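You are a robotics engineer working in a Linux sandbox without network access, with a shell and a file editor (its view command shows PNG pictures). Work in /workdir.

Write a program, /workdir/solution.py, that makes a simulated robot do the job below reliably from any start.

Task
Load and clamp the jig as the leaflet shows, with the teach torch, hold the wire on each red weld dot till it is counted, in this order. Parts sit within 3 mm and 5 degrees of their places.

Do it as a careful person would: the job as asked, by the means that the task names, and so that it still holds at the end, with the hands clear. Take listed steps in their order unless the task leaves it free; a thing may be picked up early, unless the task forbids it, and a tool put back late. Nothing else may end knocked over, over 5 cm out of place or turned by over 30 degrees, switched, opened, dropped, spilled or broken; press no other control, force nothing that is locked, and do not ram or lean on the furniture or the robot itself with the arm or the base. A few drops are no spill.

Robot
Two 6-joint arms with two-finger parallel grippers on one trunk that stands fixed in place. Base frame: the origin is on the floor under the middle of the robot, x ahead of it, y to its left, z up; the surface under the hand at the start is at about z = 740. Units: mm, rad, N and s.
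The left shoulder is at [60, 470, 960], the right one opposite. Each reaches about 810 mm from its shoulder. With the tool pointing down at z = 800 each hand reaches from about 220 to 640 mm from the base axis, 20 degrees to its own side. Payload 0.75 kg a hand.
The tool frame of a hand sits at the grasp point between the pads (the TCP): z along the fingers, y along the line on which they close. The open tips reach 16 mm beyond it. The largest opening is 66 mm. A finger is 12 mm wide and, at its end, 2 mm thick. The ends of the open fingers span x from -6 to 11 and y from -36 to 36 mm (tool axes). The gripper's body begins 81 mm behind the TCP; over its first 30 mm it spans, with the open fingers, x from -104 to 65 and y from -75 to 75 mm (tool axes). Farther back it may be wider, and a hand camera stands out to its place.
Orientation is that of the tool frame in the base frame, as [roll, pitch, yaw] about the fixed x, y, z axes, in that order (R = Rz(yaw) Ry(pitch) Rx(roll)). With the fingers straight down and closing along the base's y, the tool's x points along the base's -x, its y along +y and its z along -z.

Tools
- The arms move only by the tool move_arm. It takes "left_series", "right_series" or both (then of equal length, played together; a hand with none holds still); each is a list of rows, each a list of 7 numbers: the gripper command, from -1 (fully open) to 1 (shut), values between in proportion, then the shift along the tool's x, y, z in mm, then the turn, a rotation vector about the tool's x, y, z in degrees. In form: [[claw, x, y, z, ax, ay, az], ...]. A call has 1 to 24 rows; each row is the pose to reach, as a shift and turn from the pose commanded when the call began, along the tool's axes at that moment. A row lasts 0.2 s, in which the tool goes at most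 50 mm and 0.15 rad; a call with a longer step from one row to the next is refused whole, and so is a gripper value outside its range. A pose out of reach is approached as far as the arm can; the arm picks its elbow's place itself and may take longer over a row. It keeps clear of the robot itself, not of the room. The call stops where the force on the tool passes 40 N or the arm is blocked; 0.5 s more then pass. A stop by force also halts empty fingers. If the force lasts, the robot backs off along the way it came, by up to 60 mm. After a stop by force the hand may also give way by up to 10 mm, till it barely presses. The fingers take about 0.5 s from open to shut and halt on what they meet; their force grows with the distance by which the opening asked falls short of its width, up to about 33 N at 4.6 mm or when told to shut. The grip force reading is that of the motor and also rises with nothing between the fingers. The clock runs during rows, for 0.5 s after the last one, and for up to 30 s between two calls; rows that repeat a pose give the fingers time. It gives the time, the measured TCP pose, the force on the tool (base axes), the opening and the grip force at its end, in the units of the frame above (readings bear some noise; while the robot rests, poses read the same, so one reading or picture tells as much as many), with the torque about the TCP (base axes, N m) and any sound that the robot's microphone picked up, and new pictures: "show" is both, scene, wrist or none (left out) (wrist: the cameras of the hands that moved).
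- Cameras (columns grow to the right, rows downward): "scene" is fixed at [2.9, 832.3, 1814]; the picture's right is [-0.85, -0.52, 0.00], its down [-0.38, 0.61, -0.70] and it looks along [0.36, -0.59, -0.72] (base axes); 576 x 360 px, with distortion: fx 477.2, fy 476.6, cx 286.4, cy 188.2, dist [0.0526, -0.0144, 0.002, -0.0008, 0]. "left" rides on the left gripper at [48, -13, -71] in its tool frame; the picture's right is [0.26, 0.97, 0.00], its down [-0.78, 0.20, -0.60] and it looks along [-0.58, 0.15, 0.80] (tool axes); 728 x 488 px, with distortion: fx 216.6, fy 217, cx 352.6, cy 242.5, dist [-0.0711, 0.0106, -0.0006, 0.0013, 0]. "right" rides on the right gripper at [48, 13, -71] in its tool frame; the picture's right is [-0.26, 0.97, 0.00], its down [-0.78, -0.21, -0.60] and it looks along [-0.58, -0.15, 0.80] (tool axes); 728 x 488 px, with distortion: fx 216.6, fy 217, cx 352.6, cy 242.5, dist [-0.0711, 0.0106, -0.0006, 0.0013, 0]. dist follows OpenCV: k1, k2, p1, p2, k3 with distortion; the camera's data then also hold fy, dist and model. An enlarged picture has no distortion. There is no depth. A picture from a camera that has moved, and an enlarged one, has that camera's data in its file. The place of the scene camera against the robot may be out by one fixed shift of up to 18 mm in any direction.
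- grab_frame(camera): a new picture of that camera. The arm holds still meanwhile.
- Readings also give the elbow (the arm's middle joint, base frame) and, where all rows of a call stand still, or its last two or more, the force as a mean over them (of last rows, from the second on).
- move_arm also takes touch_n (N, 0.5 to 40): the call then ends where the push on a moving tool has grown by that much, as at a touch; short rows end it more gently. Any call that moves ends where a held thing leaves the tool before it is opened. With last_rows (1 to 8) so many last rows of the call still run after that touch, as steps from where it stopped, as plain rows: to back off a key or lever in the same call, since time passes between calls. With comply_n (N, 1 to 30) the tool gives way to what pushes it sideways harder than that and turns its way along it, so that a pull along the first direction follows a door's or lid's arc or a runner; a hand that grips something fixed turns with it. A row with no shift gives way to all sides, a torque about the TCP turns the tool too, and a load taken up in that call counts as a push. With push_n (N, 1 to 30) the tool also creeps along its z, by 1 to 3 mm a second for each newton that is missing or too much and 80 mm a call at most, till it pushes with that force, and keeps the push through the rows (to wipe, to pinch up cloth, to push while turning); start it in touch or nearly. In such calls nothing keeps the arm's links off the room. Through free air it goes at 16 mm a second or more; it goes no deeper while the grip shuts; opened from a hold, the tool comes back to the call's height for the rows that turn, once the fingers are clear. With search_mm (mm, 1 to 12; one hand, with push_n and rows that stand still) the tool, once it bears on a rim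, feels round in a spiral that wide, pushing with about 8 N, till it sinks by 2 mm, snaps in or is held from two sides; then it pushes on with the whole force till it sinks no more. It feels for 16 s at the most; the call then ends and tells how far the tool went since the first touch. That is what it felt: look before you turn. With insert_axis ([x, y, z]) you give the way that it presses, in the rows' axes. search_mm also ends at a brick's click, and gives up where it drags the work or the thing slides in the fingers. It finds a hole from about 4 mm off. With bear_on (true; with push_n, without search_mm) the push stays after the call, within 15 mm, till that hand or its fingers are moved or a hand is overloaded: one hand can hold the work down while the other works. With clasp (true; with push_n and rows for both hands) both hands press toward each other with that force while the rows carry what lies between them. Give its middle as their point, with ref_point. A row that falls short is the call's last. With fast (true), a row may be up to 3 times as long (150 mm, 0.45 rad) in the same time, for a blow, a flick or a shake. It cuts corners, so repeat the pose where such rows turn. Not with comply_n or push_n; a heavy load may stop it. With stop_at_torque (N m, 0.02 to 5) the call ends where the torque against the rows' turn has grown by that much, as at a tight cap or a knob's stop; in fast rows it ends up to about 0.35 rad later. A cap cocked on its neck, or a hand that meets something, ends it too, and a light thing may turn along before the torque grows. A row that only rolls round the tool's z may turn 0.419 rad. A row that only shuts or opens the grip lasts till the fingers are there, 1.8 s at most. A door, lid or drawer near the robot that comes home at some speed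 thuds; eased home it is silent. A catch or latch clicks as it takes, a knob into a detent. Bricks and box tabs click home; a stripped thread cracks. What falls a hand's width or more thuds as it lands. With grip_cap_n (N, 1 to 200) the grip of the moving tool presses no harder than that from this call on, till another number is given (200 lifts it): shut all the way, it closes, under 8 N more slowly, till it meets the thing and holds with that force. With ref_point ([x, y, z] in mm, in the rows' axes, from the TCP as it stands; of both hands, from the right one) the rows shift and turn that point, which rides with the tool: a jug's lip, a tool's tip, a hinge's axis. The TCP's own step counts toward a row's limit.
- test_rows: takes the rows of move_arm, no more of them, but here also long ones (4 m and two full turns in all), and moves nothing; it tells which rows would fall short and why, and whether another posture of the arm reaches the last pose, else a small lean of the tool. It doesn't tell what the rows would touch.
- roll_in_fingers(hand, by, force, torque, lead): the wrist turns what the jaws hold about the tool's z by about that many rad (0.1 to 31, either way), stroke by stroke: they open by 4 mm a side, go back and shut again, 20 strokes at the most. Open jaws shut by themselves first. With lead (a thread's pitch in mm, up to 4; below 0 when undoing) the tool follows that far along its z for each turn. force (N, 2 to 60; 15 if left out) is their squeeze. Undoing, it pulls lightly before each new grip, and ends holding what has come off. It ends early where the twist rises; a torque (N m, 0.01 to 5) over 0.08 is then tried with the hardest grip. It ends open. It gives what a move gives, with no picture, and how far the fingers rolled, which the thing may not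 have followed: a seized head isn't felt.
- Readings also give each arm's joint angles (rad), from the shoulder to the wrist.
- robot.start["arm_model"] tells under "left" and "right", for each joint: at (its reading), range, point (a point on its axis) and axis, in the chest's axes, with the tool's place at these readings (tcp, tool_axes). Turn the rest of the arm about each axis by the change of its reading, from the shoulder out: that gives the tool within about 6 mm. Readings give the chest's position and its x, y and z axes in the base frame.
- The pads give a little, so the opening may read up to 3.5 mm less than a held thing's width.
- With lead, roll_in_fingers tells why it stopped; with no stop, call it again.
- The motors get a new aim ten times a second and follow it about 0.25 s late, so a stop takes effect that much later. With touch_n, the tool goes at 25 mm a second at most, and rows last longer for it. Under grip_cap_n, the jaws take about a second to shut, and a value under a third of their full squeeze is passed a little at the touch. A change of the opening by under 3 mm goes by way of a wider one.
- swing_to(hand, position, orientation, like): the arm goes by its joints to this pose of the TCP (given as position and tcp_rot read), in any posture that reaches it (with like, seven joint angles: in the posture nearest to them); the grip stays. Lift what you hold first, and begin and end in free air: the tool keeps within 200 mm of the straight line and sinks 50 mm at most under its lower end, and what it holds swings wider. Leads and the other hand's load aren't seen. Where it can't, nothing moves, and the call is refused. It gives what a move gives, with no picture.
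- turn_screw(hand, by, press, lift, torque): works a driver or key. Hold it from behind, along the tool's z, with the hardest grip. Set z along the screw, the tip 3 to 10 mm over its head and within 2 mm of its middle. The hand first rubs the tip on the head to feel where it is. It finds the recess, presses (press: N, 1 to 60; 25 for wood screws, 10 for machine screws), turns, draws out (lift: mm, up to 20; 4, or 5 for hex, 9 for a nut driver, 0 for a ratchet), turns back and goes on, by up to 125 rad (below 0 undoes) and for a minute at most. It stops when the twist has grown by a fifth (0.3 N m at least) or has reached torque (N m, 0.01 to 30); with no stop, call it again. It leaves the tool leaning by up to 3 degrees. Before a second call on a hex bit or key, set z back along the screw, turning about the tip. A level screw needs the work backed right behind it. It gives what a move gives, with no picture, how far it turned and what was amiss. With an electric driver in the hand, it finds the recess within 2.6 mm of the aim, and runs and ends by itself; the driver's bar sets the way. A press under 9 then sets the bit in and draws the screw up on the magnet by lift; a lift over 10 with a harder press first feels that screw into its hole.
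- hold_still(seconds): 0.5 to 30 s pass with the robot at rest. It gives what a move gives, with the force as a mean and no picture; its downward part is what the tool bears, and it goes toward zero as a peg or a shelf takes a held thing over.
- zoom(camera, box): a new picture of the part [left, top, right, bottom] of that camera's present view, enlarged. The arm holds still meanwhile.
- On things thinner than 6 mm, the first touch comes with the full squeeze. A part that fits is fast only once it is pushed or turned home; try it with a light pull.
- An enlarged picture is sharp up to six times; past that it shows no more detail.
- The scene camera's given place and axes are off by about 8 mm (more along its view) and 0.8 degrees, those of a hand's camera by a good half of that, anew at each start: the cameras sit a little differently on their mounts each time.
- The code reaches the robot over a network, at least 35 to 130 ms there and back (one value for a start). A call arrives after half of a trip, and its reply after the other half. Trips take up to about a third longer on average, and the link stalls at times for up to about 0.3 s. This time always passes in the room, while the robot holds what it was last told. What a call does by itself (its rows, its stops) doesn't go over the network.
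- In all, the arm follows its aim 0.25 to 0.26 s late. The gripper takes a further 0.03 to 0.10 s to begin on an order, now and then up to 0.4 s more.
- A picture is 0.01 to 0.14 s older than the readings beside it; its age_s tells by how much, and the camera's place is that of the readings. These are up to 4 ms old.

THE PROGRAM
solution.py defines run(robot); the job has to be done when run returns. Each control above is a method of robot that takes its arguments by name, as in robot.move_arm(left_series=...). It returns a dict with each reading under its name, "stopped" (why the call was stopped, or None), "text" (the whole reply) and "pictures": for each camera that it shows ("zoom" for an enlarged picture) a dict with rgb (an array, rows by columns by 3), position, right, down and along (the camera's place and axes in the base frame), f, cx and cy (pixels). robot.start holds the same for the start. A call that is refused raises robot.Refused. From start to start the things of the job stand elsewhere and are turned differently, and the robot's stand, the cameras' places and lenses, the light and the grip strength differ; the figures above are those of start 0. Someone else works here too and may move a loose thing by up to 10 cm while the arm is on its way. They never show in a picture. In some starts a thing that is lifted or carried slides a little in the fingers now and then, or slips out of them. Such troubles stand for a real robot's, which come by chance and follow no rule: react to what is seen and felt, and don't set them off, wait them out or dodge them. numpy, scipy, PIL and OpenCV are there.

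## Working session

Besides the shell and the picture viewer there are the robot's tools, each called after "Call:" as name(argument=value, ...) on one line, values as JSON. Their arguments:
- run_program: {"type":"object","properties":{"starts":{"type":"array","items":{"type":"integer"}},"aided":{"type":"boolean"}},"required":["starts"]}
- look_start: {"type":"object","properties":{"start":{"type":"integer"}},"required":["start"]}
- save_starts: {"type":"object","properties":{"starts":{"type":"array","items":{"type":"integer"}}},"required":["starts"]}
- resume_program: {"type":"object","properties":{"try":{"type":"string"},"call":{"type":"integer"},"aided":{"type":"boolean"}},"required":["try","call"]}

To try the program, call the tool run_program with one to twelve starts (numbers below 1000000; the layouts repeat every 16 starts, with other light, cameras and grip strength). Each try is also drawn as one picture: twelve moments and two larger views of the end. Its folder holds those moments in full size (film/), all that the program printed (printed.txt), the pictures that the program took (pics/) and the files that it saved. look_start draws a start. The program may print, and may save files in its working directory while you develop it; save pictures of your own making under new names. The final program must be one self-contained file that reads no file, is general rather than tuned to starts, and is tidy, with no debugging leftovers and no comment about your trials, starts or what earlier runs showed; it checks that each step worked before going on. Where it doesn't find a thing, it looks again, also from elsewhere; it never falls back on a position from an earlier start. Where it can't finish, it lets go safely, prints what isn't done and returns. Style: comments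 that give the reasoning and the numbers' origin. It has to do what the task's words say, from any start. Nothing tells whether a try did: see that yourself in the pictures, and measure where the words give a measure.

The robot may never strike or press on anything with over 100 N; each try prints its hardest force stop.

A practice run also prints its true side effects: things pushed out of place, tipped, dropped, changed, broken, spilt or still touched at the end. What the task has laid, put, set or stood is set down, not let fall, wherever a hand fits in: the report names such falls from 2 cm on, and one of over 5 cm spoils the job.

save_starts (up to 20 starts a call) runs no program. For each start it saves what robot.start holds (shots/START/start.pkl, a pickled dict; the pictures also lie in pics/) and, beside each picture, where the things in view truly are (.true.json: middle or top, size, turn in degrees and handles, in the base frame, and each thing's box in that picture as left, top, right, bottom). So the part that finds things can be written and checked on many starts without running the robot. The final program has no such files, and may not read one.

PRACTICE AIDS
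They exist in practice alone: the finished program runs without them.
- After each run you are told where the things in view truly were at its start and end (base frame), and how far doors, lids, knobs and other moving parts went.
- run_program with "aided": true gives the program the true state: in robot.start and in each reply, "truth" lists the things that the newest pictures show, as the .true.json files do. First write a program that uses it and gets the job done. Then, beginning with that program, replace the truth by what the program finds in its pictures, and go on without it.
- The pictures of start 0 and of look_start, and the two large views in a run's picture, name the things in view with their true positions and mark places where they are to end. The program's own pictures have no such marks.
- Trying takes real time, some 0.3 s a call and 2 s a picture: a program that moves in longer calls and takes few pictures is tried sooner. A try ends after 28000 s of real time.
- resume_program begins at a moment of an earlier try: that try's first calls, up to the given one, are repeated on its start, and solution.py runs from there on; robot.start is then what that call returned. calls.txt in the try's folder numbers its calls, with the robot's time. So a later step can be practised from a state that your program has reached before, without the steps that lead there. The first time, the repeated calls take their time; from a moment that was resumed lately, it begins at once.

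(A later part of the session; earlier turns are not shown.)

Call:
run_program(starts=[16,25,26,29], aided=true)

```text
start 16: the program ran to its end; ended at 1211 s after 732 calls; force stops 18, the hardest at 40 N; side effects: none; picture: runs/013_start16/film.png
truly, at the start (base frame, mm): long frame rail middle [646.0, 216.0, 752.0], turned -90.0 degrees; long frame rail middle [463.0, 341.0, 752.0], turned -78.0 degrees; marked cross tube middle [348.0, 248.0, 752.0], turned 48.0 degrees; plain cross tube middle [373.0, 371.0, 752.0], turned 76.0 degrees; marked cross tube middle [570.0, 405.0, 752.0], turned -43.0 degrees; weld bush middle [405.0, -86.0, 774.0], turned 90.0 degrees; weld bush middle [453.0, -456.0, 758.0], turned 53.0 degrees; weld bush middle [427.0, -127.0, 774.0], turned -12.0 degrees; weld bush middle [310.0, -319.0, 758.0], turned 92.0 degrees; locating pin middle [517.0, -456.0, 769.0], turned -117.0 degrees; locating pin middle [511.0, -237.0, 769.0], turned -41.0 degrees; teach torch middle [495.0, -385.0, 816.0], turned -180.0 degrees; small weld jig middle [480.0, -40.0, 770.0], turned -90.0 degrees; first jig toggle clamp middle [358.0, 2.0, 795.0], turned to 100.0 degrees (shut 0.0, open 100.0); second jig toggle clamp middle [358.0, -82.0, 795.0], turned to 100.0 degrees (shut 0.0, open 100.0); third jig toggle clamp middle [602.0, 2.0, 795.0], turned to 100.0 degrees (shut 0.0, open 100.0)
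truly, at the end (base frame, mm): long frame rail middle [538.0, -39.0, 768.0], turned -90.0 degrees; long frame rail middle [423.0, -40.0, 768.0], turned -90.0 degrees; marked cross tube middle [480.0, 77.0, 768.0], turned -180.0 degrees; plain cross tube middle [481.0, -40.0, 768.0], turned -180.0 degrees; marked cross tube middle [481.0, -158.0, 768.0], turned -180.0 degrees; weld bush middle [423.0, 42.0, 775.0], turned -45.0 degrees; weld bush middle [423.0, -122.0, 775.0], turned 109.0 degrees; weld bush middle [537.0, 43.0, 775.0], turned 60.0 degrees; weld bush middle [538.0, -121.0, 775.0], turned -91.0 degrees; locating pin middle [480.0, -157.0, 773.0], turned 57.0 degrees; locating pin middle [480.0, -40.0, 773.0], turned 27.0 degrees; locating pin middle [480.0, 77.0, 773.0], turned 100.0 degrees; teach torch middle [499.0, -383.0, 818.0], turned -178.0 degrees; small weld jig middle [480.0, -40.0, 770.0], turned -90.0 degrees; first jig toggle clamp middle [358.0, 2.0, 795.0], turned to 100.0 degrees (shut 0.0, open 100.0)
truly, parts that move: first jig toggle clamp turns from 0 (shut) to 100 (open) degrees: 100 at the start, 100 to 100 on the way, 100 at the end; second jig toggle clamp turns from 0 (shut) to 100 (open) degrees: 100 at the start, 100 to 100 on the way, 100 at the end; third jig toggle clamp turns from 0 (shut) to 100 (open) degrees: 100 at the start, 0.1 to 100 on the way, 0.1 at the end; fourth jig toggle clamp turns from 0 (shut) to 100 (open) degrees: 100 at the start, 94.2 to 100 on the way, 100 at the end
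tion.py", line 1811, in shut_clamp
    raise Trouble('a clamp does not shut')
<run_path>.Trouble: a clamp does not shut

start 25: the program ran to its end; ended at 639 s after 284 calls; force stops 1, the hardest at 40 N; side effects: none; picture: runs/013_start25/film.png
truly, at the start (base frame, mm): long frame rail middle [319.0, -128.0, 752.0], turned 95.0 degrees; long frame rail middle [405.0, 316.0, 752.0], turned -139.0 degrees; marked cross tube middle [627.0, 55.0, 752.0], turned 100.0 degrees; plain cross tube middle [609.0, 252.0, 752.0], turned -130.0 degrees; marked cross tube middle [383.0, 74.0, 752.0], turned 17.0 degrees; weld bush middle [492.0, -128.0, 774.0], turned -113.0 degrees; weld bush middle [383.0, -218.0, 774.0], turned -131.0 degrees; weld bush middle [684.0, -224.0, 758.0], turned -121.0 degrees; weld bush middle [333.0, -302.0, 758.0], turned -15.0 degrees; locating pin middle [643.0, -78.0, 769.0], turned 149.0 degrees; locating pin middle [621.0, -244.0, 769.0], turned 50.0 degrees; locating pin middle [539.0, -330.0, 769.0], turned -98.0 degrees; teach torch middle [495.0, -485.0, 816.0], turned -180.0 degrees; small weld jig middle [480.0, -140.0, 770.0], turned -90.0 degrees; first jig toggle clamp middle [358.0, -98.0, 795.0], turned to 99.6 degrees (shut 0.0, open 100.0); second jig toggle clamp middle [358.0, -182.0, 795.0], turned to 99.6 degrees (shut 0.0, open 100.0)
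truly, at the end (base frame, mm): long frame rail middle [319.0, -128.0, 752.0], turned 95.0 degrees; long frame rail middle [537.0, -140.0, 768.0], turned -90.0 degrees; marked cross tube middle [627.0, 55.0, 752.0], turned 100.0 degrees; plain cross tube middle [609.0, 252.0, 752.0], turned -130.0 degrees; marked cross tube middle [383.0, 74.0, 752.0], turned 17.0 degrees; weld bush middle [297.0, -252.0, 749.0], turned 119.0 degrees; weld bush middle [383.0, -218.0, 774.0], turned -131.0 degrees; weld bush middle [684.0, -224.0, 758.0], turned -121.0 degrees; weld bush middle [333.0, -302.0, 758.0], turned -15.0 degrees; locating pin middle [643.0, -78.0, 769.0], turned 149.0 degrees; locating pin middle [621.0, -244.0, 769.0], turned 50.0 degrees; locating pin middle [539.0, -330.0, 769.0], turned -98.0 degrees; teach torch middle [495.0, -485.0, 816.0], turned -180.0 degrees; small weld jig middle [480.0, -140.0, 770.0], turned -90.0 degrees; second jig toggle clamp middle [358.0, -182.0, 795.0], turned to 99.6 degrees (shut 0.0, open 100.0); first jig toggle clamp middle [358.0, -98.0, 795.0], turned to 99.6 degrees (shut 0.0, open 100.0)
truly, parts that move: first jig toggle clamp turns from 0 (shut) to 100 (open) degrees: 99.6 at the start, 99.4 to 99.6 on the way, 99.6 at the end; second jig toggle clamp turns from 0 (shut) to 100 (open) degrees: 99.6 at the start, 99.6 to 99.6 on the way, 99.6 at the end; fourth jig toggle clamp turns from 0 (shut) to 100 (open) degrees: 100 at the start, 100 to 100 on the way, 100 at the end; third jig toggle clamp turns from 0 (shut) to 100 (open) degrees: 100 at the start, 100 to 100 on the way, 100 at the end
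n fill
    raise Trouble('no picture shows the next %s' % kind.name)
<run_path>.Trouble: no picture shows the next rail

start 26: the program ran to its end; ended at 1335 s after 775 calls; force stops 19, the hardest at 40 N; side effects: none; picture: runs/013_start26/film.png
truly, at the start (base frame, mm): long frame rail middle [413.0, 328.0, 752.0], turned 176.0 degrees; long frame rail middle [500.0, 419.0, 752.0], turned -7.0 degrees; marked cross tube middle [582.0, 548.0, 752.0], turned 147.0 degrees; plain cross tube middle [379.0, 536.0, 752.0], turned -8.0 degrees; marked cross tube middle [290.0, 439.0, 752.0], turned 83.0 degrees; weld bush middle [483.0, 6.0, 774.0], turned -50.0 degrees; weld bush middle [486.0, 54.0, 774.0], turned 66.0 degrees; weld bush middle [495.0, 191.0, 774.0], turned -92.0 degrees; locating pin middle [541.0, -178.0, 769.0], turned -98.0 degrees; locating pin middle [597.0, 4.0, 769.0], turned -119.0 degrees; locating pin middle [625.0, -59.0, 769.0], turned 62.0 degrees; teach torch middle [445.0, -235.0, 816.0], turned -180.0 degrees; small weld jig middle [430.0, 110.0, 770.0], turned -90.0 degrees; first jig toggle clamp middle [308.0, 152.0, 795.0], turned to 100.0 degrees (shut 0.0, open 100.0); second jig toggle clamp middle [308.0, 68.0, 795.0], turned to 100.0 degrees (shut 0.0, open 100.0); fourth jig toggle clamp middle [552.0, 68.0, 795.0], turned to 100.0 degrees (shut 0.0, open 100.0)
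truly, at the end (base frame, mm): long frame rail middle [488.0, 110.0, 768.0], turned -90.0 degrees; long frame rail middle [372.0, 110.0, 768.0], turned -90.0 degrees; marked cross tube middle [430.0, -7.0, 768.0], turned 180.0 degrees; plain cross tube middle [430.0, 110.0, 768.0], turned 0.0 degrees; marked cross tube middle [430.0, 228.0, 768.0], turned 0.0 degrees; weld bush middle [372.0, 27.0, 775.0], turned -72.0 degrees; weld bush middle [373.0, 192.0, 775.0], turned 56.0 degrees; weld bush middle [487.0, 192.0, 775.0], turned -97.0 degrees; weld bush middle [487.0, 28.0, 775.0], turned -28.0 degrees; locating pin middle [430.0, -7.0, 773.0], turned 61.0 degrees; locating pin middle [430.0, 228.0, 773.0], turned -3.0 degrees; locating pin middle [430.0, 110.0, 773.0], turned 117.0 degrees; teach torch middle [453.0, -233.0, 818.0], turned -179.0 degrees; small weld jig middle [430.0, 110.0, 770.0], turned -90.0 degrees; first jig toggle clamp middle [308.0, 152.0, 795.0], turned to 100.0 degrees (shut 0.0, open 100.0); second jig toggle clamp middle [308.0, 68.0, 795.0], turned to 99.8 degrees (shut 0.0, open 100.0)
truly, parts that move: first jig toggle clamp turns from 0 (shut) to 100 (open) degrees: 100 at the start, 100 to 100 on the way, 100 at the end; second jig toggle clamp turns from 0 (shut) to 100 (open) degrees: 100 at the start, 99.8 to 100 on the way, 99.8 at the end; fourth jig toggle clamp turns from 0 (shut) to 100 (open) degrees: 100 at the start, 94.6 to 100 on the way, 99.9 at the end; third jig toggle clamp turns from 0 (shut) to 100 (open) degrees: 100 at the start, 100 to 100 on the way, 100 at the end
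tion.py", line 1811, in shut_clamp
    raise Trouble('a clamp does not shut')
<run_path>.Trouble: a clamp does not shut

start 29: the program ran to its end; ended at 1595 s after 758 calls; force stops 0; side effects: none; picture: runs/013_start29/film.png
truly, at the start (base frame, mm): long frame rail middle [523.0, 283.0, 752.0], turned -173.0 degrees; long frame rail middle [450.0, 382.0, 752.0], turned -5.0 degrees; marked cross tube middle [295.0, 220.0, 752.0], turned 110.0 degrees; plain cross tube middle [648.0, 409.0, 752.0], turned -161.0 degrees; marked cross tube middle [348.0, 476.0, 752.0], turned -89.0 degrees; weld bush middle [648.0, -141.0, 749.0], turned 0.0 degrees; weld bush middle [342.0, -85.0, 758.0], turned 43.0 degrees; weld bush middle [556.0, -87.0, 774.0], turned 83.0 degrees; weld bush middle [426.0, -233.0, 758.0], turned -168.0 degrees; locating pin middle [648.0, -331.0, 769.0], turned 30.0 degrees; locating pin middle [642.0, -90.0, 769.0], turned -151.0 degrees; locating pin middle [460.0, -344.0, 769.0], turned -50.0 degrees; teach torch middle [495.0, -285.0, 816.0], turned -180.0 degrees; small weld jig middle [480.0, 60.0, 770.0], turned -90.0 degrees; first jig toggle clamp middle [358.0, 102.0, 795.0], turned to 100.0 degrees (shut 0.0, open 100.0); second jig toggle clamp middle [358.0, 18.0, 795.0], turned to 100.0 degrees (shut 0.0, open 100.0)
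truly, at the end (base frame, mm): long frame rail middle [537.0, 59.0, 768.0], turned 90.0 degrees; long frame rail middle [422.0, 61.0, 768.0], turned -90.0 degrees; marked cross tube middle [480.0, 177.0, 768.0], turned -180.0 degrees; plain cross tube middle [480.0, 60.0, 768.0], turned -180.0 degrees; marked cross tube middle [479.0, -58.0, 768.0], turned 0.0 degrees; weld bush middle [422.0, 143.0, 775.0], turned -141.0 degrees; weld bush middle [537.0, 142.0, 775.0], turned 93.0 degrees; weld bush middle [685.0, -112.0, 749.0], turned -122.0 degrees; weld bush middle [537.0, -23.0, 775.0], turned -26.0 degrees; locating pin middle [479.0, -58.0, 773.0], turned 60.0 degrees; locating pin middle [480.0, 177.0, 773.0], turned -78.0 degrees; locating pin middle [480.0, 60.0, 773.0], turned -97.0 degrees; teach torch middle [495.0, -285.0, 816.0], turned -180.0 degrees; small weld jig middle [480.0, 60.0, 770.0], turned -90.0 degrees; first jig toggle clamp middle [358.0, 102.0, 795.0], turned to 100.0 degrees (shut 0.0, open 100.0); second jig toggle clamp middle [358.0, 18.0, 795.0], turned to 100.0 degrees (shut 0.0, open 100.0)
truly, parts that move: first jig toggle clamp turns from 0 (shut) to 100 (open) degrees: 100 at the start, 100 to 100 on the way, 100 at the end; second jig toggle clamp turns from 0 (shut) to 100 (open) degrees: 100 at the start, 100 to 100 on the way, 100 at the end; third jig toggle clamp turns from 0 (shut) to 100 (open) degrees: 100 at the start, 100 to 100 on the way, 100 at the end; fourth jig toggle clamp turns from 0 (shut) to 100 (open) degrees: 100 at the start, 100 to 100 on the way, 100 at the end
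le('a %s is not loaded: %s' % (kind.name, trouble))
<run_path>.Trouble: a bush is not loaded: no hand can get at a bush
```

```bash
cd /workdir; wc runs/013_start*/log.txt; tail -qn1 runs/013_start*/log.txt; dev/lg 013_start16 | cut -c1-230
```

```text
  157  2294 12484 runs/013_start16/log.txt
   41   478  2684 runs/013_start25/log.txt
  172  2572 13858 runs/013_start26/log.txt
  188  2523 13369 runs/013_start29/log.txt
  558  7867 42395 total
[732 2020] END 1210.8 [38 12 13  8  0  4  1] 70.129575762
[284 1010] END 639.2 [2 4 0 1 1 0 1] 80.995134403
[775 2256] END 1335.2 [27 19 11  8  5  3  0  0  2] 167.115044926
[758 2723] END 1595.3 [22 12 11  2  1  1  1] 268.510535789
15 spot left c(0.81 12.0) zooms 6 ra[-17 380]T[.2 -.9 0] 0/0 pl[-107 410]T[.3 -1.1 0] 0/0 ma[90 445]T[-.1 -.4 0] 0/0 pi[183 -159]T[-1.5 1.4 0] 0/0 pi[30 -195]T[-1.4 1.7 0] 0/0 bu[-54 -86]T[-1.4 1.3 0] 0/0 bu[-76 -45]T[-1.4 1.2 0] 
23 spot right c(0.86 14.8) zooms 3 bu[-27 -415]T[0 .7 0] 0/0 bu[-170 -279]T[-.5 -.4 0] 0/0
30 spot left c(0.75 3.7) zooms 1
39 spot right c(0.87 1.0) zooms 1
46 spot left c(0.78 1.3) zooms 2 ma[-132 288]T[.1 -.3 0] 0/0 pi[36 -417]T[-.8 -.8 0] 0/0
57 spot left c(0.77 0.7) zooms 1 ra[165 256]T[-.7 .1 0] 0/0
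57 MOVE bush [-54 -86 780] tilt 0 r-0 -> [-165 -90 764] cost 7
61 exam c(0.88 0.6) 0.90 mv 1.7 T[-.3 .1 0] 0/0
72 grip c(0.84 1.1) 0.81/1 mv 1.9 [-165.4 -89.3 778.5] T[.6 -.3 -.6] 0/0
76 MOVE bush [-76 -45 780] tilt 0 r+10 -> [-165 -135 764] cost 8
79 exam c(0.89 0.9) 0.91 mv 1.9 T[.3 .1 0] 0/0
90 grip c(0.86 0.4) 0.79/1 mv 0.9 [-164.6 -135.7 779] T[.4 .4 0] 1/1
94 MOVE rail [165 256 752] tilt 0 l+42@45 -> [58 0 768] cost 18
99 exam c(0.86 2.0) 0.93 mv 3.6 T[-.4 -1.8 0] 0/0
113 grip c(0.86 1.6) 0.89/1 mv 1.0 [58 .6 797.1] T[0 -.4 .6] 1/0
119 grip c(0.80 0.5) 0.91/1 mv 0.6 [58.2 .3 773.1] T[.2 .3 .6] 0/0
124 seat c(0.86 0.3) 0.95 mv 1.0 T[0 -.2 .2] 1/0
124 MOVE rail [-17 380 752] tilt 0 l+42@45 -> [-58 0 768] cost 9
127 exam c(- 0.0) 0.97 mv 0.7 T[.7 -.6 0] 0/0
140 grip c(0.81 1.0) 0.89/1 mv 1.1 [-58.1 2.3 796] T[-1.1 .3 1.5] 0/0
149 grip c(0.83 0.3) 0.91/1 mv 0.4 [-57.8 .3 771.5] T[-.8 .3 0.9] 0/0
154 seat c(0.80 0.4) 0.96 mv 0.8 T[-.5 .5 .4] 0/0
154 MOVE marked tube [-132 288 752] tilt 0 l+10@0 -> [0 118 768] cost 1
157 exam c(- 0.0) 0.97 mv 0.3 T[.2 -.1 0] 0/0
168 grip c(0.83 0.5) 0.84/1 mv 0.6 [-.4 117.4 806.9] T[.6 -.6 .4] 0/0
174 grip c(0.79 0.2) 0.88/1 mv 0.4 [1.1 117.9 774.8] T[.1 -.1 .3] 1/0
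180 seat c(0.80 0.2) 0.97 mv 0.8 T[-.3 -.1 .2] 0/0
180 MOVE plain tube [-107 410 752] tilt 0 l-0@0 -> [-180 150 752] cost 10
185 exam c(- 0.0) 0.92 mv 0.3 T[.5 -1.2 0] 0/0
196 grip c(0.77 0.8) 0.92/1 mv 1.4 [-181 149.7 765.8] T[0 -.3 -.2] 0/0
200 MOVE plain tube [-180 150 752] tilt 0 r+20@0 -> [0 0 768] cost 2
205 exam c(0.80 1.3) 0.96 mv 0.5 T[.8 -.5 0] 0/0
220 grip c(0.84 1.1) 0.81/1 mv 1.1 [.6 -.8 808.6] T[.6 .2 .1] 0/0
227 grip c(0.78 0.3) 0.75/1 mv 0.4 [1.2 -.2 779.6] T[.2 -.2 .1] 0/0
232 seat c(0.81 0.3) 0.96 mv 0.9 T[.2 -.4 .1] 1/0
232 MOVE marked tube [90 445 752] tilt 0 l-0@0 -> [-180 120 752] cost 10
237 exam c(- 0.0) 0.90 mv 0.3 T[0 -.3 0] 0/0
251 grip c(0.79 0.6) 0.91/1 mv 0.6 [-179.6 120.6 766.7] T[.4 -.4 -.3] 0/0
255 MOVE marked tube [-180 120 752] tilt 0 r+10@0 -> [0 -118 768] cost 2
260 exam c(0.84 0.3) 0.96 mv 1.3 T[0 0 0] 0/0
273 grip c(0.81 0.4) 0.87/1 mv 0.3 [-.1 -117.6 809.7] T[-.1 .4 .2] 0/0
281 grip c(0.72 0.2) 0.88/1 mv 0.3 [1.4 -116.2 783.4] T[.4 -.2 -.1] 1/0
286 seat c(0.72 0.2) 0.97 mv 1.0 T[.2 .5 -.2] 1/0
286 MOVE pin [30 -195 777] tilt 0 r-42 -> [0 118 784] cost 3
291 exam c(0.88 1.2) 0.76 mv 2.2 T[.1 0 0] 0/0
303 grip c(0.80 0.5) 0.71/1 mv 0.8 [-.8 116.7 834.8] T[.2 .6 .3] 0/1
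308 grip c(0.74 0.2) 0.77/1 mv 2.3 [-.9 114 806.6] T[-.9 -1.1 .6] 1/1
313 seat c(0.82 0.2) 0.82 mv 0.5 T[.5 .5 0] 0/0
313 MOVE pin [183 -159 777] tilt 0 r+28 -> [0 0 784] cost 2
317 exam c(0.81 0.4) 0.95 mv 1.8 T[.2 .7 0] 0/0
327 grip c(0.80 0.2) 0.88/1 mv 0.9 [-.6 .5 836.3] T[.5 .5 -.2] 0/0
334 grip c(0.79 0.1) 0.88/1 mv 0.6 [.4 -.3 810.9] T[.4 -.3 -.1] 0/1
339 seat c(0.76 0.1) 0.92 mv 0.5 T[.5 0 0] 0/0
339 MOVE pin [36 -417 777] tilt 0 r-10 -> [0 -118 784] cost 1
343 exam c(- 0.0) 0.89 mv 1.1 T[-.1 .2 0] 0/0
354 grip c(0.88 0.7) 0.77/1 mv 0.9 [.1 -117 834.6] T[.1 0 .1] 0/1
363 grip c(0.84 0.3) 0.81/1 mv 0.6 [-.9 -117.5 805.1] T[.1 .5 .6] 0/0
368 seat c(0.85 0.2) 0.89 mv 0.3 T[-.3 -.3 0] 0/0
368 MOVE bush [-165 -90 764] tilt 0 l-28 -> [58 82 784] cost 3
374 exam c(0.75 1.0) 0.83 mv 0.9 T[.4 .8 0] 0/0
386 grip c(0.74 0.4) 0.73/1 mv 1.1 [58.2 81.3 821.2] T[1.1 -.6 -.3] 1/0
393 grip c(0.76 0.3) 0.69/1 mv 0.4 [58.3 78.9 804.6] T[1.3 -.1 -.3] 0/1
394 PUT FAILED
394 MOVE bush [58 79 805] tilt 0 l-31 -> [58 82 784] cost 2
398 grip c(0.73 0.2) 0.69/109 mv 0.7 [55.9 82.4 820.8] T[.8 -.5 -.2] 1/1
407 grip c(0.66 0.1) 0.70/109 mv 0.9 [57.5 82 794.3] T[1.6 0 -.2] 1/1
412 seat c(0.77 0.1) 0.76 mv 1.3 T[-.6 -.3 0] 0/0
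412 MOVE bush [-165 -135 764] tilt 0 r+20 -> [-58 82 784] cost 2
416 exam c(0.88 0.4) 0.94 mv 0.7 T[.6 -.4 0] 0/0
427 grip c(0.81 0.2) 0.78/1 mv 4.0 [-58.5 82.1 818.3] T[-.2 .1 -2.6] 2/1
433 grip c(0.80 0.3) 0.80/1 mv 1.6 [-57.5 81 793.4] T[-.5 -.1 -3.6] 1/3
439 seat c(0.70 0.2) 0.95 mv 1.2 T[.1 0 0] 0/0
439 MOVE bush [-170 -279 764] tilt 0 r+10 -> [58 -82 784] cost 2
443 exam c(0.72 0.6) 0.87 mv 1.6 T[.6 .8 0] 0/0
455 grip c(0.82 0.4) 0.50/109 mv 2.9 [57.3 -82.8 817.2] T[-.7 .1 -1.8] 1/1
459 grip c(0.85 0.1) 0.56/109 mv 1.8 [57.9 -81.9 796.9] T[.9 .2 .4] 1/0
465 seat c(0.85 0.1) 0.91 mv 0.8 T[-.3 -.2 0] 0/0
465 MOVE bush [-27 -415 764] tilt 0 r-20 -> [-58 -82 784] cost 2
469 exam c(0.73 0.2) 0.86 mv 0.4 T[.4 .7 0] 0/0
481 grip c(0.76 0.1) 0.79/1 mv 2.7 [-60 -81 819.9] T[-.9 -.1 -1.1] 1/0
488 grip c(0.71 0.1) 0.83/1 mv 1.5 [-57.2 -81 795] T[-1.6 1 -1] 4/4
493 seat c(0.74 0.3) 0.95 mv 0.3 T[-.3 .3 0] 0/0
496 lever (1, 1) c(0.69 0.7) 99.1 0.94 [100.0, 100.0]
496 swing right 13 [[51.0, 58.0, 49.0, -46.0, 40.0, 87.0], [50.0, 55.0, 56.0, -27.0, 38.0, 56.0]]
513 lever (1, 1) c(0.80 0.3) 40.5 0.94 [45.0, 100.0]
513 swing right 16.5 [[47.0, 61.0, 49.0, -46.0, 29.0, 73.0], [51.0, 56.0, 55.0, -55.0, 33.0, 74.0]]
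524 !! heard: click {'heard': 'click'}
529 lever (1, 1) c(0.78 0.2) 0.2 0.93 [0.1, 100.0]
532 lever (1, -1) c(0.78 0.1) 98.7 0.93 [100.0, 0.1]
532 swing right 16.5 [[43.0, 63.0, 46.0, -35.0, 47.0, -118.0], [48.0, 49.0, 68.0, -57.0, 40.0, -94.0]]
544 !! stopped in row 7 (right hand): the force on the tool passed its limit at 40 N 
545 !! stopped in row 7 (right hand): the force on the tool passed its limit at 40 N 
546 !! stopped in row 4 (right hand): the force on the tool passed its limit at 40 N 
551 lever (1, -1) c(0.76 0.2) 100.5 0.94 [0.1, 99.9]
551 swing right 16.5 [[43.0, 64.0, 44.0, -32.0, 49.0, -120.0], [48.0, 49.0, 69.0, -57.0, 40.0, -94.0]]
561 !! stopped in row 5 (right hand): the force on the tool passed its limit at 40 N 
562 !! stopped in row 5 (right hand): the force on the tool passed its limit at 40 N 
563 !! stopped in row 9 (right hand): the force on the tool passed its limit at 40 N 
568 lever (1, -1) c(0.73 0.3) 100.1 0.93 [100.0, 0.1]
568 swing right 16.5 [[43.0, 63.0, 44.0, -33.0, 48.0, -119.0], [48.0, 49.0, 69.0, -57.0, 40.0, -94.0]]
578 !! stopped in row 5 (right hand): the force on the tool passed its limit at 40 N 
579 !! stopped in row 4 (right hand): the force on the tool passed its limit at 40 N 
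580 !! stopped in row 9 (right hand): the force on the tool passed its limit at 40 N 
586 PRINT Trying again: a clamp's handle is not seen.
589 lever (1, -1) c(0.80 0.3) 100.3 0.94 [0.1, 100.0]
589 swing right 16.5 [[43.0, 64.0, 44.0, -32.0, 48.0, -120.0], [48.0, 49.0, 69.0, -57.0, 40.0, -94.0]]
597 !! stopped in row 7 (right hand): the force on the tool passed its limit at 40 N 
598 !! stopped in row 6 (right hand): the force on the tool passed its limit at 40 N 
599 !! stopped in row 9 (right hand): the force on the tool passed its limit at 40 N 
604 lever (1, -1) c(0.82 0.2) 100.3 0.94 [0.1, 100.0]
604 swing right 16.5 [[43.0, 64.0, 44.0, -32.0, 48.0, -120.0], [48.0, 49.0, 69.0, -57.0, 40.0, -94.0]]
617 !! stopped in row 6 (right hand): the force on the tool passed its limit at 40 N 
618 !! stopped in row 9 (right hand): the force on the tool passed its limit at 40 N 
619 !! stopped in row 9 (right hand): the force on the tool passed its limit at 40 N 
625 lever (1, -1) c(0.72 0.2) 100.3 0.93 [99.8, 0.1]
625 swing right 16.5 [[43.0, 64.0, 44.0, -32.0, 48.0, -120.0], [48.0, 49.0, 69.0, -57.0, 40.0, -94.0]]
635 !! stopped in row 7 (right hand): the force on the tool passed its limit at 40 N 
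636 !! stopped in row 8 (right hand): the force on the tool passed its limit at 40 N 
637 !! stopped in row 8 (right hand): the force on the tool passed its limit at 40 N 
642 PRINT Trying again: a clamp's handle is not seen.
642 Traceback (most recent call last):
 File "solution.py", line 1989, in attempt
 try: f(*a); return True
 ~^^^^
 File "solution.py", line 1818, in shut_clamps
 shut_clamp(cell, k)
 ~~~~~~~~~~^^^^^^^^^
 File "solution.py", line 1811, in shut_clamp
 raise Trouble('a clamp does not shut')
<run_path>.Trouble: a clamp does not shut

642 TORCH [9 0 9.7 0 -159 0] [(-98.0, 16.0), (-26.0, 0.0), (-110.0, 20.0), (-80.0, 8.0)]
654 seen c(0.86 0.4) 0.7138157356950716 [-1.3 .3 -5.6 2.3 -.1 .1] gap 27.7
656 grip c(0.91 0.3) 0.65/109 mv 2.7 [39.7 -345.3 887] 
656 DOT [-40.5 -117.5 781]
659 grip c(0.91 0.1) 0.65/109 mv 6.3 [33.9 -157.6 963.4] 
661 nozzle [-41.2 -120.2 790.1] scene-own [-5.6 -2.9 4.7] 0.44 47 [(array([ 30., -156., 910.]), 154.0, 28)]
670 down [15.1, 12.1, -3.1]
671 nozzle [-41.4 -117.8 784.9] scene-own [-5 -4.4 3.9] 0.48 47 [(array([ 29., -155., 905.]), 153.0, 28)]
673 DOT [40.5 -117.5 781]
676 grip c(0.83 0.1) 0.70/109 mv 1.7 [56.4 -221.5 955.8] 
680 nozzle [41.4 -117.1 793.1] scene-own [2.8 -.3 .3] 0.34 47 [(array([ 57., -212., 901.]), 99.0, 20)]
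686 down [3.2, 2.4, 3.2]
687 nozzle [39.5 -116.3 780.7] scene-own [2.2 1.7 1.2] 0.21 47 [(array([ 56., -211., 888.]), 99.0, 20)]
689 DOT [40.5 117.5 781]
692 grip c(0.76 0.5) 0.62/109 mv 7.6 [-5.8 -12.3 931.4] 
695 nozzle [43.5 118.2 793.3] scene-own [1.1 -1.5 1.2] 0.49 46 [(array([ 2., 11., 874.]), 70.0, 10)]
703 down [-3.7, -2.6, 0.2]
704 nozzle [38.3 118.2 778.5] scene-own [2 -2.5 1.1] 0.47 45 [(array([ -1., 11., 860.]), 70.0, 10)]
706 DOT [-40.5 117.5 781]
709 grip c(0.80 0.1) 0.63/109 mv 8.2 [-57.9 -4.1 934.6] 
711 nozzle [-42.4 117.4 792.6] scene-own [2.5 .2 4.7] 0.53 47 [(array([-58., 10., 886.]), 82.0, 12)]
717 down [0.5, 0.2, 1.8]
718 nozzle [-41.1 117.3 777.4] scene-own [3 -.8 4.2] 0.52 47 [(array([-57., 9., 871.]), 82.0, 12)]
724 grip c(0.91 0.6) 0.63/109 mv 2.4 [40.1 -342.1 886] 
731 seen 0.6870554984887915 [-.1 2.8 -.5 1.1 -4 1.7] [(array([ 19., -343., 818.]), -178.0, 7)]
732 END 1210.8 [38 12 13 8 0 4 1] 70.129575762
```

```bash
cd /workdir && dev/lg 013_start25 | cut -c1-330 | grep -v '^ \|^$'; echo; dev/lg 013_start26 | cut -c1-200 | grep -v '^ \|^$' | awk '/ (exam|seat|grip) / { if ($0 !~ /\/109|c\(-/) next } {print}' | uniq -f3 | sed 's/the force on the tool passed its limit at//'
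```

```text
20 spot left c(0.74 21.9) zooms 10 pl[127 392]T[-2.3 -.5 0] 0/0 pi[140 -104]T[-.9 .2 0] 0/0 pi[58 -189]T[-1.2 1.1 0] 0/0 bu[-148 -160]T[-.6 2.1 0] 0/0 bu[10 13]T[-1.7 .8 0] 0/0
30 spot right c(0.80 14.8) zooms 5 ma[-168 97]T[-71.5 -117.2 0] 180/0 pi[163 62]T[-.3 .4 0] 0/0
33 spot right c(0.88 2.4) zooms 1
41 spot left c(0.82 3.2) zooms 3 ra[-74 454]T[.8 -1.8 0] 0/0 ma[-96 214]T[.8 -.4 0] 0/0
48 spot right c(0.75 1.0) zooms 2
53 spot right c(0.85 1.9) zooms 3 bu[-97 -78]T[.4 0 0] 0/0
57 spot right c(0.85 0.3) zooms 2
61 spot right c(0.83 0.5) zooms 2
71 spot left c(- 0.0) zooms 1
76 spot left c(0.79 1.8) zooms 3
76 MOVE bush [10 13 780] tilt 0 r-0 -> [-165 -90 764] cost 7
81 spot right c(0.81 0.9) zooms 1
81 exam c(0.81 0.9) 0.85 mv 1.7 T[-.2 -.1 0] 0/0
95 grip c(0.78 0.9) 0.73/1 mv 1.6 [-160.6 -85.4 787] T[1.3 .5 -2] 2/5
103 !! stopped in row 5 (right hand): the force on the tool passed its limit at 40 N 
105 MOVE rail [-74 454 752] tilt 0 l-0@0 -> [-165 312 752] cost 19
109 exam c(- 0.0) 0.96 mv 4.3 T[-.9 -.5 0] 0/0
122 grip c(0.59 2.6) 0.89/1 mv 3.5 [-164.7 312.1 764.8] T[.3 .1 -1.2] 1/0
126 MOVE rail [-165 312 752] tilt 0 r+20@60 -> [58 0 768] cost 9
132 spot right c(- 0.0) zooms 1
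132 exam c(- 0.0) 0.95 mv 2.5 T[.7 .5 0] 0/0
149 grip c(0.73 1.0) 0.87/1 mv 9.1 [57.4 -.6 795.5] T[.4 .4 .5] 2/0
152 grip c(0.74 0.1) 0.89/1 mv 0.3 [59 -2.6 799.2] T[.1 .4 .7] 0/0
153 PRINT Trying again: the rail slipped out of the fingers.
160 spot right c(0.79 0.2) zooms 3 ra[57 -1]T[.2 -.5 0] 0/0
165 spot right c(0.85 0.1) zooms 3
170 spot right c(0.77 0.1) zooms 3
174 spot right c(0.82 0.4) zooms 2
181 spot right c(0.80 0.4) zooms 5 bu[-188 -113]T[.8 1 -.3] 80/80
283 Traceback (most recent call last):
<run_path>.Trouble: no picture shows the next rail
284 END 639.2 [2 4 0 1 1 0 1] 80.995134403

19 spot left c(0.80 16.9) zooms 10 ra[70 309]T[.3 -.4 0] 0/0 ra[-19 217]T[-2.2 -.8 0] 0/0 ma[151 437]T[-.7 -.8 0] 0/0 pi[165 -106]T[-1.5 0 0] 0/0 pi[193 -169]T[-1.8 -.1 0] 0/0 bu[55 -55]T[-1.2 .7 0] 0
25 spot right c(0.86 24.8) zooms 1
31 spot right c(0.91 2.5) zooms 4 pi[110 -287]T[-1.1 .6 0] 0/0
37 spot left c(0.91 2.9) zooms 2 pl[-51 424]T[-.1 -1.7 0] 0/0 ma[-140 328]T[0 -1 0] 0/0
42 spot right c(0.77 1.1) zooms 1 bu[151 -76]T[-.3 -.4 -.3] 80/80
42 MOVE bush [55 -55 780] tilt 0 l+10 -> [159 96 764] cost 7
70 MOVE bush [64 81 780] tilt 0 l-0 -> [159 168 764] cost 7
92 MOVE bush [52 -103 780] tilt 0 l-20 -> [-165 -105 764] cost 7
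112 MOVE rail [-19 217 752] tilt 0 l-0@0 -> [58 0 768] cost 1
141 MOVE rail [70 309 752] tilt 0 l-0@0 -> [-58 0 768] cost 1
145 exam c(- 0.0) 0.91 mv 0.6 T[-.2 -.6 0] 0/0
167 MOVE marked tube [-140 328 752] tilt 0 l+28@0 -> [0 118 768] cost 6
172 exam c(- 0.0) 0.97 mv 0.6 T[.3 -.5 0] 0/0
201 MOVE plain tube [-51 424 752] tilt 0 l+10@0 -> [0 0 768] cost 1
204 exam c(- 0.0) 0.96 mv 0.9 T[-.1 -1.1 0] 0/0
227 MOVE marked tube [151 437 752] tilt 0 l-20@0 -> [0 -118 768] cost 2
230 exam c(- 0.0) 0.91 mv 1.2 T[-.2 -1.7 0] 0/0
255 MOVE pin [165 -106 777] tilt 0 l+35 -> [0 118 784] cost 9
284 MOVE pin [193 -169 777] tilt 0 r+35 -> [0 0 784] cost 3
318 MOVE pin [110 -287 777] tilt 0 r+20 -> [0 -118 784] cost 2
346 MOVE bush [159 96 764] tilt 0 l-10 -> [58 82 784] cost 1
351 exam c(- 0.0) 0.80 mv 5.3 T[-.1 -.4 0] 0/0
373 PUT FAILED
373 MOVE bush [58 81 801] tilt 1 l-11 -> [58 82 784] cost 1
390 MOVE bush [-165 -105 764] tilt 0 l-0 -> [-58 82 784] cost 1
413 MOVE bush [151 -76 750] tilt 80 NONE
413 MOVE bush [159 168 764] tilt 0 l-20 -> [58 -82 784] cost 2
416 exam c(- 0.0) 0.81 mv 0.9 T[-.3 -.6 0] 0/0
438 MOVE bush [151 -76 750] tilt 80 NONE
438 DRAG right [152.2 -72.2 759.6] [152.9 -106.2 759.6]
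443 exam c(- 0.0) 0.64 mv 1.5 T[1.2 -.3 -.3] 80/80
460 spot left c(0.77 0.4) zooms 1 bu[151 -75]T[-.2 .3 -.3] 80/80
460 MOVE bush [151 -75 750] tilt 80 NONE
460 DRAG right [152.2 -71.4 759.6] [153.5 -105.4 759.6]
466 exam c(- 0.0) 0.58 mv 1.5 T[1.3 .2 -.3] 80/80
480 spot left c(0.76 0.4) zooms 1 bu[151 -82]T[.1 .4 -.3] 80/80
480 MOVE bush [151 -82 750] tilt 80 NONE
480 DRAG right [152.6 -78.4 759.4] [153.4 -112.4 759.4]
486 exam c(- 0.0) 0.61 mv 1.0 T[1.1 .5 -.3] 80/80
499 spot left c(0.76 0.2) zooms 1 bu[151 -98]T[.7 -.6 -.3] 80/80
499 MOVE bush [151 -98 750] tilt 80 r+110 -> [-165 -120 750] cost 30
516 !! right hand out of reach, approached as far as the arm can: row 20 (row 20: the arm would meet the robot's body; short by 13.0 mm and 0.0 rad) 
517 !! right hand out of reach, approached as far as the arm can: row 1 (row 1: the arm would meet the robot's body; short by 9.0 mm and 0.017 rad) 
520 !! right hand out of reach, approached as far as the arm can: row 4 (row 4: the arm would meet the robot's body; short by 5.0 mm and 0.0 rad) 
528 reach 9 [9.3 42.9] [81 39 87 -41 54 -77]
528 PRINT Trying again: the right hand does not get to where it is sent.
529 !! right hand out of reach, approached as far as the arm can: row 12 (row 12: the arm would meet the robot's body; short by 5.0 mm and 0.0 rad) 
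536 spot right c(0.83 0.7) zooms 1 bu[-160 -105]T[.4 .3 -.3] 80/80
536 MOVE bush [-160 -105 750] tilt 80 r+48 -> [-58 -82 784] cost 5
564 lever (1, -1) c(0.72 0.3) 100.7 0.93 [100.0, 100.0]
564 swing left 16.5 [[-45.0, 56.0, 57.0, 25.0, 46.0, 120.0], [-49.0, 44.0, 69.0, 29.0, 46.0, 113.0]]
576 !! stopped in row 7 (left hand):  40 N 
583 lever (1, -1) c(0.64 0.3) 99.8 0.92 [100.0, 99.9]
583 swing left 16.5 [[-44.0, 58.0, 54.0, 25.0, 46.0, 120.0], [-50.0, 42.0, 72.0, 37.0, 43.0, 107.0]]
595 !! stopped in row 7 (left hand):  40 N 
596 !! stopped in row 5 (left hand):  40 N 
597 !! stopped in row 8 (left hand):  40 N 
603 lever (1, -1) c(0.75 0.2) 100.4 0.93 [99.9, 100.0]
603 swing left 16.5 [[-45.0, 56.0, 57.0, 25.0, 45.0, 119.0], [-48.0, 44.0, 69.0, 30.0, 46.0, 113.0]]
616 !! stopped in row 8 (left hand):  40 N 
617 !! stopped in row 7 (left hand):  40 N 
618 !! stopped in row 10 (left hand):  40 N 
623 PRINT Trying again: a clamp's handle is not seen.
626 lever (1, -1) c(0.71 0.2) 100.7 0.93 [99.9, 100.0]
626 swing left 16.5 [[-44.0, 58.0, 53.0, 24.0, 47.0, 121.0], [-50.0, 42.0, 72.0, 37.0, 43.0, 107.0]]
640 !! stopped in row 6 (left hand):  40 N 
641 !! stopped in row 7 (left hand):  40 N 
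642 !! stopped in row 6 (left hand):  40 N 
648 lever (1, -1) c(0.65 0.2) 99.9 0.91 [100.0, 99.9]
648 swing left 16.5 [[-45.0, 56.0, 58.0, 26.0, 45.0, 118.0], [-48.0, 44.0, 69.0, 30.0, 45.0, 113.0]]
661 !! stopped in row 9 (left hand):  40 N 
662 !! stopped in row 8 (left hand):  40 N 
663 !! stopped in row 11 (left hand):  40 N 
668 lever (1, -1) c(0.77 0.1) 100.6 0.93 [99.9, 100.0]
668 swing left 16.5 [[-44.0, 58.0, 53.0, 24.0, 47.0, 121.0], [-50.0, 42.0, 72.0, 37.0, 43.0, 107.0]]
678 !! stopped in row 6 (left hand):  40 N 
679 !! stopped in row 8 (left hand):  40 N 
680 !! stopped in row 7 (left hand):  40 N 
686 PRINT Trying again: a clamp's handle is not seen.
686 Traceback (most recent call last):
<run_path>.Trouble: a clamp does not shut
686 TORCH [4.4 0 11.8 -174.7 0 43.5] [(-110.0, 24.0), (-62.0, 8.0), (-122.0, 28.0), (-92.0, 8.0)]
700 seen c(0.80 0.6) 0.7635885379517201 [3.6 1.4 -2 -.5 .4 .2] gap 27.5
702 grip c(0.71 0.3) 0.67/109 mv 8.3 [43.1 -345.7 892.8] 
702 DOT [-40.5 -117.5 781]
705 grip c(0.79 0.4) 0.73/109 mv 6.9 [4.6 -209.9 943.5] 
709 nozzle [-40.6 -118 792.6] scene-own [-3.2 -1 4.8] 0.57 50 [(array([ 4., -205., 897.]), 118.0, 21)]
713 down [2.6, 1.7, 2.4]
714 nozzle [-41.9 -118.5 780] scene-own [.5 -1.4 .4] 0.50 49 [(array([ 4., -203., 881.]), 118.0, 22)]
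716 DOT [40.5 -117.5 781]
721 nozzle [40.2 -116.4 793.8] scene-own [-.7 -.8 2.7] 0.70 47 [(array([ 36., -212., 896.]), 88.0, 21)]
724 down [17.0, 14.5, -2.1]
725 nozzle [40.8 -115.7 783.1] scene-own [1.1 -3.7 -1.3] 0.59 47 [(array([ 35., -211., 882.]), 88.0, 21)]
727 DOT [40.5 117.5 781]
730 grip c(0.75 0.2) 0.70/109 mv 5.0 [-40.6 -7.4 897.4] 
737 nozzle [40.6 119 798] scene-own [.6 .4 -2.6] 0.57 47 [(array([-27., 13., 860.]), 58.0, 2)]
746 reach 9 [.2 -.8] [62 46 52 -2 51 3]
748 down [-8.1, -17.1, -1.8]
749 nozzle [38.8 117.4 775.8] scene-own [-.6 2.3 1.8] 0.54 47 [(array([-29., 11., 840.]), 58.0, 2)]
751 DOT [-40.5 117.5 781]
754 grip c(0.79 0.4) 0.73/109 mv 1.4 [-88.9 -16.2 917.7] 
756 nozzle [-41.8 116.6 790.5] scene-own [-1.5 -1.8 -2.9] 0.52 46 [(array([-85., 2., 863.]), 70.0, 6)]
760 down [11.5, 24.8, -4.0]
761 nozzle [-39.3 121.6 788.3] scene-own [-2.2 -.2 -2.3] 0.41 46 [(array([-83., 6., 858.]), 70.0, 5)]
764 !! stopped in row 24 (right hand):  40 N 
767 grip c(0.73 0.4) 0.79/109 mv 1.5 [49.4 -342.4 911.5] 
773 seen 0.8086307363530546 [6.1 3.9 -.8 -1.5 -2.3 2] [(array([ 23., -343., 818.]), -179.0, 5)]
775 END 1335.2 [27 19 11 8 5 3 0 0 2] 167.115044926
```

```bash
cd /workdir && dev/lg 013_start29 | cut -c1-200 | grep -v '^ \|^$' | awk '$1<470 && / (exam|seat|grip) / { if ($0 !~ /\/109/) next } {print}' 
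```

```text
17 spot left c(0.85 8.3) zooms 8 ra[-29 321]T[1.1 -1.2 0] 0/0 ma[-132 415]T[.4 -.8 0] 0/0 ma[-185 160]T[.5 -.1 0] 0/0 bu[-138 -144]T[-.3 1 0] 0/0 bu[75 -146]T[-1 .8 0] 0/0
25 spot right c(0.84 7.9) zooms 3 pi[168 -392]T[-.3 -1.1 0] 0/0 pi[-21 -404]T[-1 -.5 0] 0/0 bu[-55 -293]T[-1 -.4 0] 0/0
29 spot right c(0.90 1.7) zooms 2
36 spot left c(0.77 0.8) zooms 3 ra[42 223]T[-.8 .3 0] 0/0 pl[167 349]T[-1.5 -.5 0] 0/0 pi[161 -149]T[-.7 1.2 0] 0/0
41 spot right c(0.77 1.6) zooms 1 bu[168 -195]T[-.9 -.3 -.3] 80/80
41 MOVE bush [75 -146 780] tilt 0 r+20 -> [-165 -90 764] cost 8
45 spot right c(0.86 0.7) zooms 1 bu[101 -104]T[-.1 -.2 -.3] 80/80
45 PRINT Trying again: the bush is not where it was.
45 MOVE rail [42 223 752] tilt 0 l+20@60 -> [58 0 768] cost 10
80 MOVE rail [-29 321 752] tilt 0 l-0@0 -> [-58 0 768] cost 1
105 MOVE marked tube [-185 160 752] tilt 0 l-0@0 -> [0 118 768] cost 1
131 MOVE plain tube [167 349 752] tilt 0 l+10@0 -> [0 0 768] cost 2
161 MOVE marked tube [-132 415 752] tilt 0 l+10@0 -> [-180 -120 752] cost 12
182 MOVE marked tube [-180 -120 752] tilt 0 r+10@0 -> [0 -118 768] cost 1
209 MOVE pin [161 -149 777] tilt 0 r-42 -> [-180 -105 750] cost 15
222 !! right hand out of reach, approached as far as the arm can: row 13 (row 13: the arm would meet the robot's body; short by 18.0 mm and 0.0 rad) 
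224 !! right hand out of reach, approached as far as the arm can: row 6 (row 6: the arm would meet the robot's body; short by 9.0 mm and 0.0 rad) 
226 !! right hand out of reach, approached as far as the arm can: row 9 (row 9: the arm would meet the robot's body; short by 9.0 mm and 0.0 rad) 
228 !! right hand out of reach, approached as far as the arm can: row 9 (row 9: the arm would meet the robot's body; short by 8.0 mm and 0.0 rad) 
229 PRINT Trying again: the right arm does not get through: None.
230 !! right hand out of reach, approached as far as the arm can: row 2 (row 2: the arm would meet the robot's body; short by 5.0 mm and 0.0 rad) 
237 spot right c(0.82 0.2) zooms 1
240 spot right c(0.81 0.6) zooms 1
248 spot left c(0.80 0.3) zooms 1
253 spot right c(0.81 0.4) zooms 1 pi[-151 -170]T[-.8 .4 -.4] 82/87
253 MOVE pin [-151 -170 750] tilt 82 r+80 -> [-180 -105 750] cost 13
274 MOVE pin [-180 -105 750] tilt 82 l+42 -> [0 118 784] cost 4
302 MOVE pin [-21 -404 777] tilt 0 r+35 -> [0 0 784] cost 2
331 PUT FAILED
331 MOVE pin [1 2 816] tilt 1 r+35 -> [0 0 784] cost 2
346 MOVE pin [168 -392 777] tilt 0 r+20 -> [0 -118 784] cost 2
373 MOVE bush [101 -104 766] tilt 80 NONE
373 MOVE bush [-138 -144 764] tilt 0 l-20 -> [58 82 784] cost 2
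379 MOVE bush [101 -104 766] tilt 80 NONE
379 MOVE bush [-130 -152 764] tilt 0 l-20 -> [58 82 784] cost 3
400 grip c(0.85 0.3) 0.77/109 mv 1.0 [56.4 81.1 793.3] T[-.7 -.8 1.3] 1/1
405 MOVE bush [101 -104 766] tilt 80 NONE
405 MOVE bush [168 -195 750] tilt 80 r-100 -> [-180 -120 750] cost 23
423 grip c(- 0.0) 0.67/109 mv 2.5 [-183.6 -119.8 764.2] T[.4 .1 -.8] 81/80
427 MOVE bush [-180 -120 750] tilt 80 l+35 -> [-58 82 784] cost 5
454 MOVE bush [101 -104 766] tilt 80 NONE
454 MOVE bush [-55 -293 764] tilt 0 r-28 -> [58 -82 784] cost 3
472 grip c(0.79 0.2) 0.73/1 mv 1.3 [57.9 -82 821.9] T[.8 .9 -.1] 1/0
477 grip c(0.76 0.2) 0.79/1 mv 0.8 [58 -82 794] T[1 1 -.5] 0/1
483 seat c(0.80 0.1) 0.71 mv 1.1 T[-.3 .3 0] 0/0
483 MOVE bush [101 -104 766] tilt 80 NONE
483 DRAG right [96.5 -104.9 775.2] [125.5 -87 775.2]
486 exam c(0.75 0.3) 0.75 mv 0.7 T[.2 .1 -.3] 80/80
497 spot right c(0.74 0.2) zooms 1 bu[102 -105]T[-.3 .2 -.3] 80/80
497 MOVE bush [102 -105 766] tilt 80 NONE
497 DRAG right [105.9 -124 767.4] [137.3 -110.9 767.4]
501 exam c(0.81 0.3) 0.66 mv 0.2 T[-.1 .3 -.3] 80/80
514 spot right c(0.77 0.3) zooms 1
519 spot right c(0.85 0.4) zooms 1
525 spot left c(0.82 0.3) zooms 1
531 spot right c(0.81 0.3) zooms 1
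534 spot right c(0.57 0.7) zooms 1
539 spot left c(0.64 0.5) zooms 1
554 spot right c(0.83 0.3) zooms 1
560 spot left c(0.82 0.2) zooms 1 bu[113 -93]T[-18.5 11.7 17] 0/37
560 MOVE bush [113 -93 780] tilt 0 r-35 -> [-58 -82 784] cost 4
567 spot right c(0.73 0.4) zooms 1
567 exam c(0.73 0.4) 0.27 mv 0.0 T[-18.5 11.7 17] 0/37
567 PRINT Trying again: the bush is not where it was.
571 spot right c(0.75 0.3) zooms 1
576 spot right c(0.86 0.5) zooms 1
582 spot left c(0.81 0.2) zooms 1
588 spot right c(0.81 0.1) zooms 1
593 spot right c(0.65 0.7) zooms 3
599 spot left c(0.65 0.4) zooms 1 bu[119 -114]T[-12.7 -15.3 7.7] 80/37
599 MOVE bush [119 -114 766] tilt 80 r+110 -> [-165 -120 750] cost 20
606 spot right c(0.71 0.3) zooms 1
606 exam c(0.71 0.3) 0.14 mv 0.0 T[-12.7 -15.3 7.7] 80/37
606 PRINT Trying again: the bush is not where it was.
609 spot right c(0.72 0.2) zooms 1
614 spot right c(0.86 0.6) zooms 1
620 spot left c(0.81 0.1) zooms 1 bu[113 -93]T[-18.2 12 17] 0/37
620 MOVE bush [113 -93 780] tilt 0 r+35 -> [-58 -82 784] cost 4
628 spot right c(0.62 0.3) zooms 1
628 exam c(0.62 0.3) 0.44 mv 0.0 T[-18.2 12 17] 0/37
628 PRINT Trying again: the bush is not where it was.
631 spot right c(0.71 0.2) zooms 1
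636 spot right c(0.87 0.6) zooms 1
642 spot left c(0.82 0.1) zooms 1
648 spot right c(0.79 0.1) zooms 1
653 spot right c(0.61 0.1) zooms 3
659 spot left c(0.66 0.9) zooms 1
674 spot right c(0.83 0.2) zooms 1
680 spot left c(0.82 0.1) zooms 1 bu[113 -93]T[-18.4 12 17] 0/37
680 MOVE bush [113 -93 780] tilt 0 r-35 -> [-58 -82 784] cost 4
687 spot right c(0.76 0.2) zooms 1
687 exam c(0.76 0.2) 0.38 mv 0.0 T[-18.4 12 17] 0/37
687 PRINT Trying again: the bush is not where it was.
691 spot right c(0.76 0.1) zooms 1
696 spot right c(0.88 0.4) zooms 1
702 spot left c(0.81 0.1) zooms 1 bu[113 -93]T[-18.3 11.8 17] 0/37
702 MOVE bush [113 -93 780] tilt 0 r-35 -> [-58 -82 784] cost 4
708 exam c(0.71 0.4) 0.60 mv 21.1 T[-7.2 -1.1 2.6] 21/37
708 MOVE bush [122 -105 765] tilt 21 r-35 -> [-58 -82 784] cost 6
711 exam c(- 0.0) 0.56 mv 5.3 T[-1.7 -.5 .5] 30/37
724 PRINT Trying again: the fingers shut to 0 mm instead of 20.
732 spot right c(0.67 0.4) zooms 1 bu[208 -176]T[-1.2 .5 -.3] 80/80
732 MOVE bush [208 -176 750] tilt 80 NONE
732 PRINT Trying again: no hand can get at a bush.
735 spot right c(0.70 0.5) zooms 1 bu[207 -176]T[-1.3 .2 -.3] 80/80
735 MOVE bush [207 -176 750] tilt 80 NONE
735 PRINT Trying again: no hand can get at a bush.
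738 spot right c(0.69 0.3) zooms 1 bu[208 -177]T[-.8 -.4 -.3] 80/80
738 MOVE bush [208 -177 750] tilt 80 NONE
738 PRINT Trying again: no hand can get at a bush.
741 spot right c(0.70 0.4) zooms 1 bu[207 -176]T[-1.3 .8 -.3] 80/80
741 MOVE bush [207 -176 750] tilt 80 NONE
741 PRINT Trying again: no hand can get at a bush.
744 spot right c(0.71 0.2) zooms 1 bu[208 -176]T[-1.2 .5 -.3] 80/80
744 MOVE bush [208 -176 750] tilt 80 NONE
744 PRINT Trying again: no hand can get at a bush.
747 spot right c(0.73 0.3) zooms 1 bu[207 -176]T[-1.4 .5 -.3] 80/80
747 MOVE bush [207 -176 750] tilt 80 NONE
747 PRINT Trying again: no hand can get at a bush.
750 spot right c(0.71 0.1) zooms 1 bu[207 -176]T[-1.7 .3 -.3] 80/80
750 MOVE bush [207 -176 750] tilt 80 NONE
750 PRINT Trying again: no hand can get at a bush.
753 spot right c(0.72 0.2) zooms 1 bu[208 -176]T[-.7 .5 -.3] 80/80
753 MOVE bush [208 -176 750] tilt 80 NONE
753 PRINT Trying again: no hand can get at a bush.
756 spot right c(0.72 0.1) zooms 1 bu[207 -176]T[-2.1 .5 -.3] 80/80
756 Traceback (most recent call last):
<run_path>.Trouble: a bush is not loaded: no hand can get at a bush
758 END 1595.3 [22 12 11 2 1 1 1] 268.510535789
```

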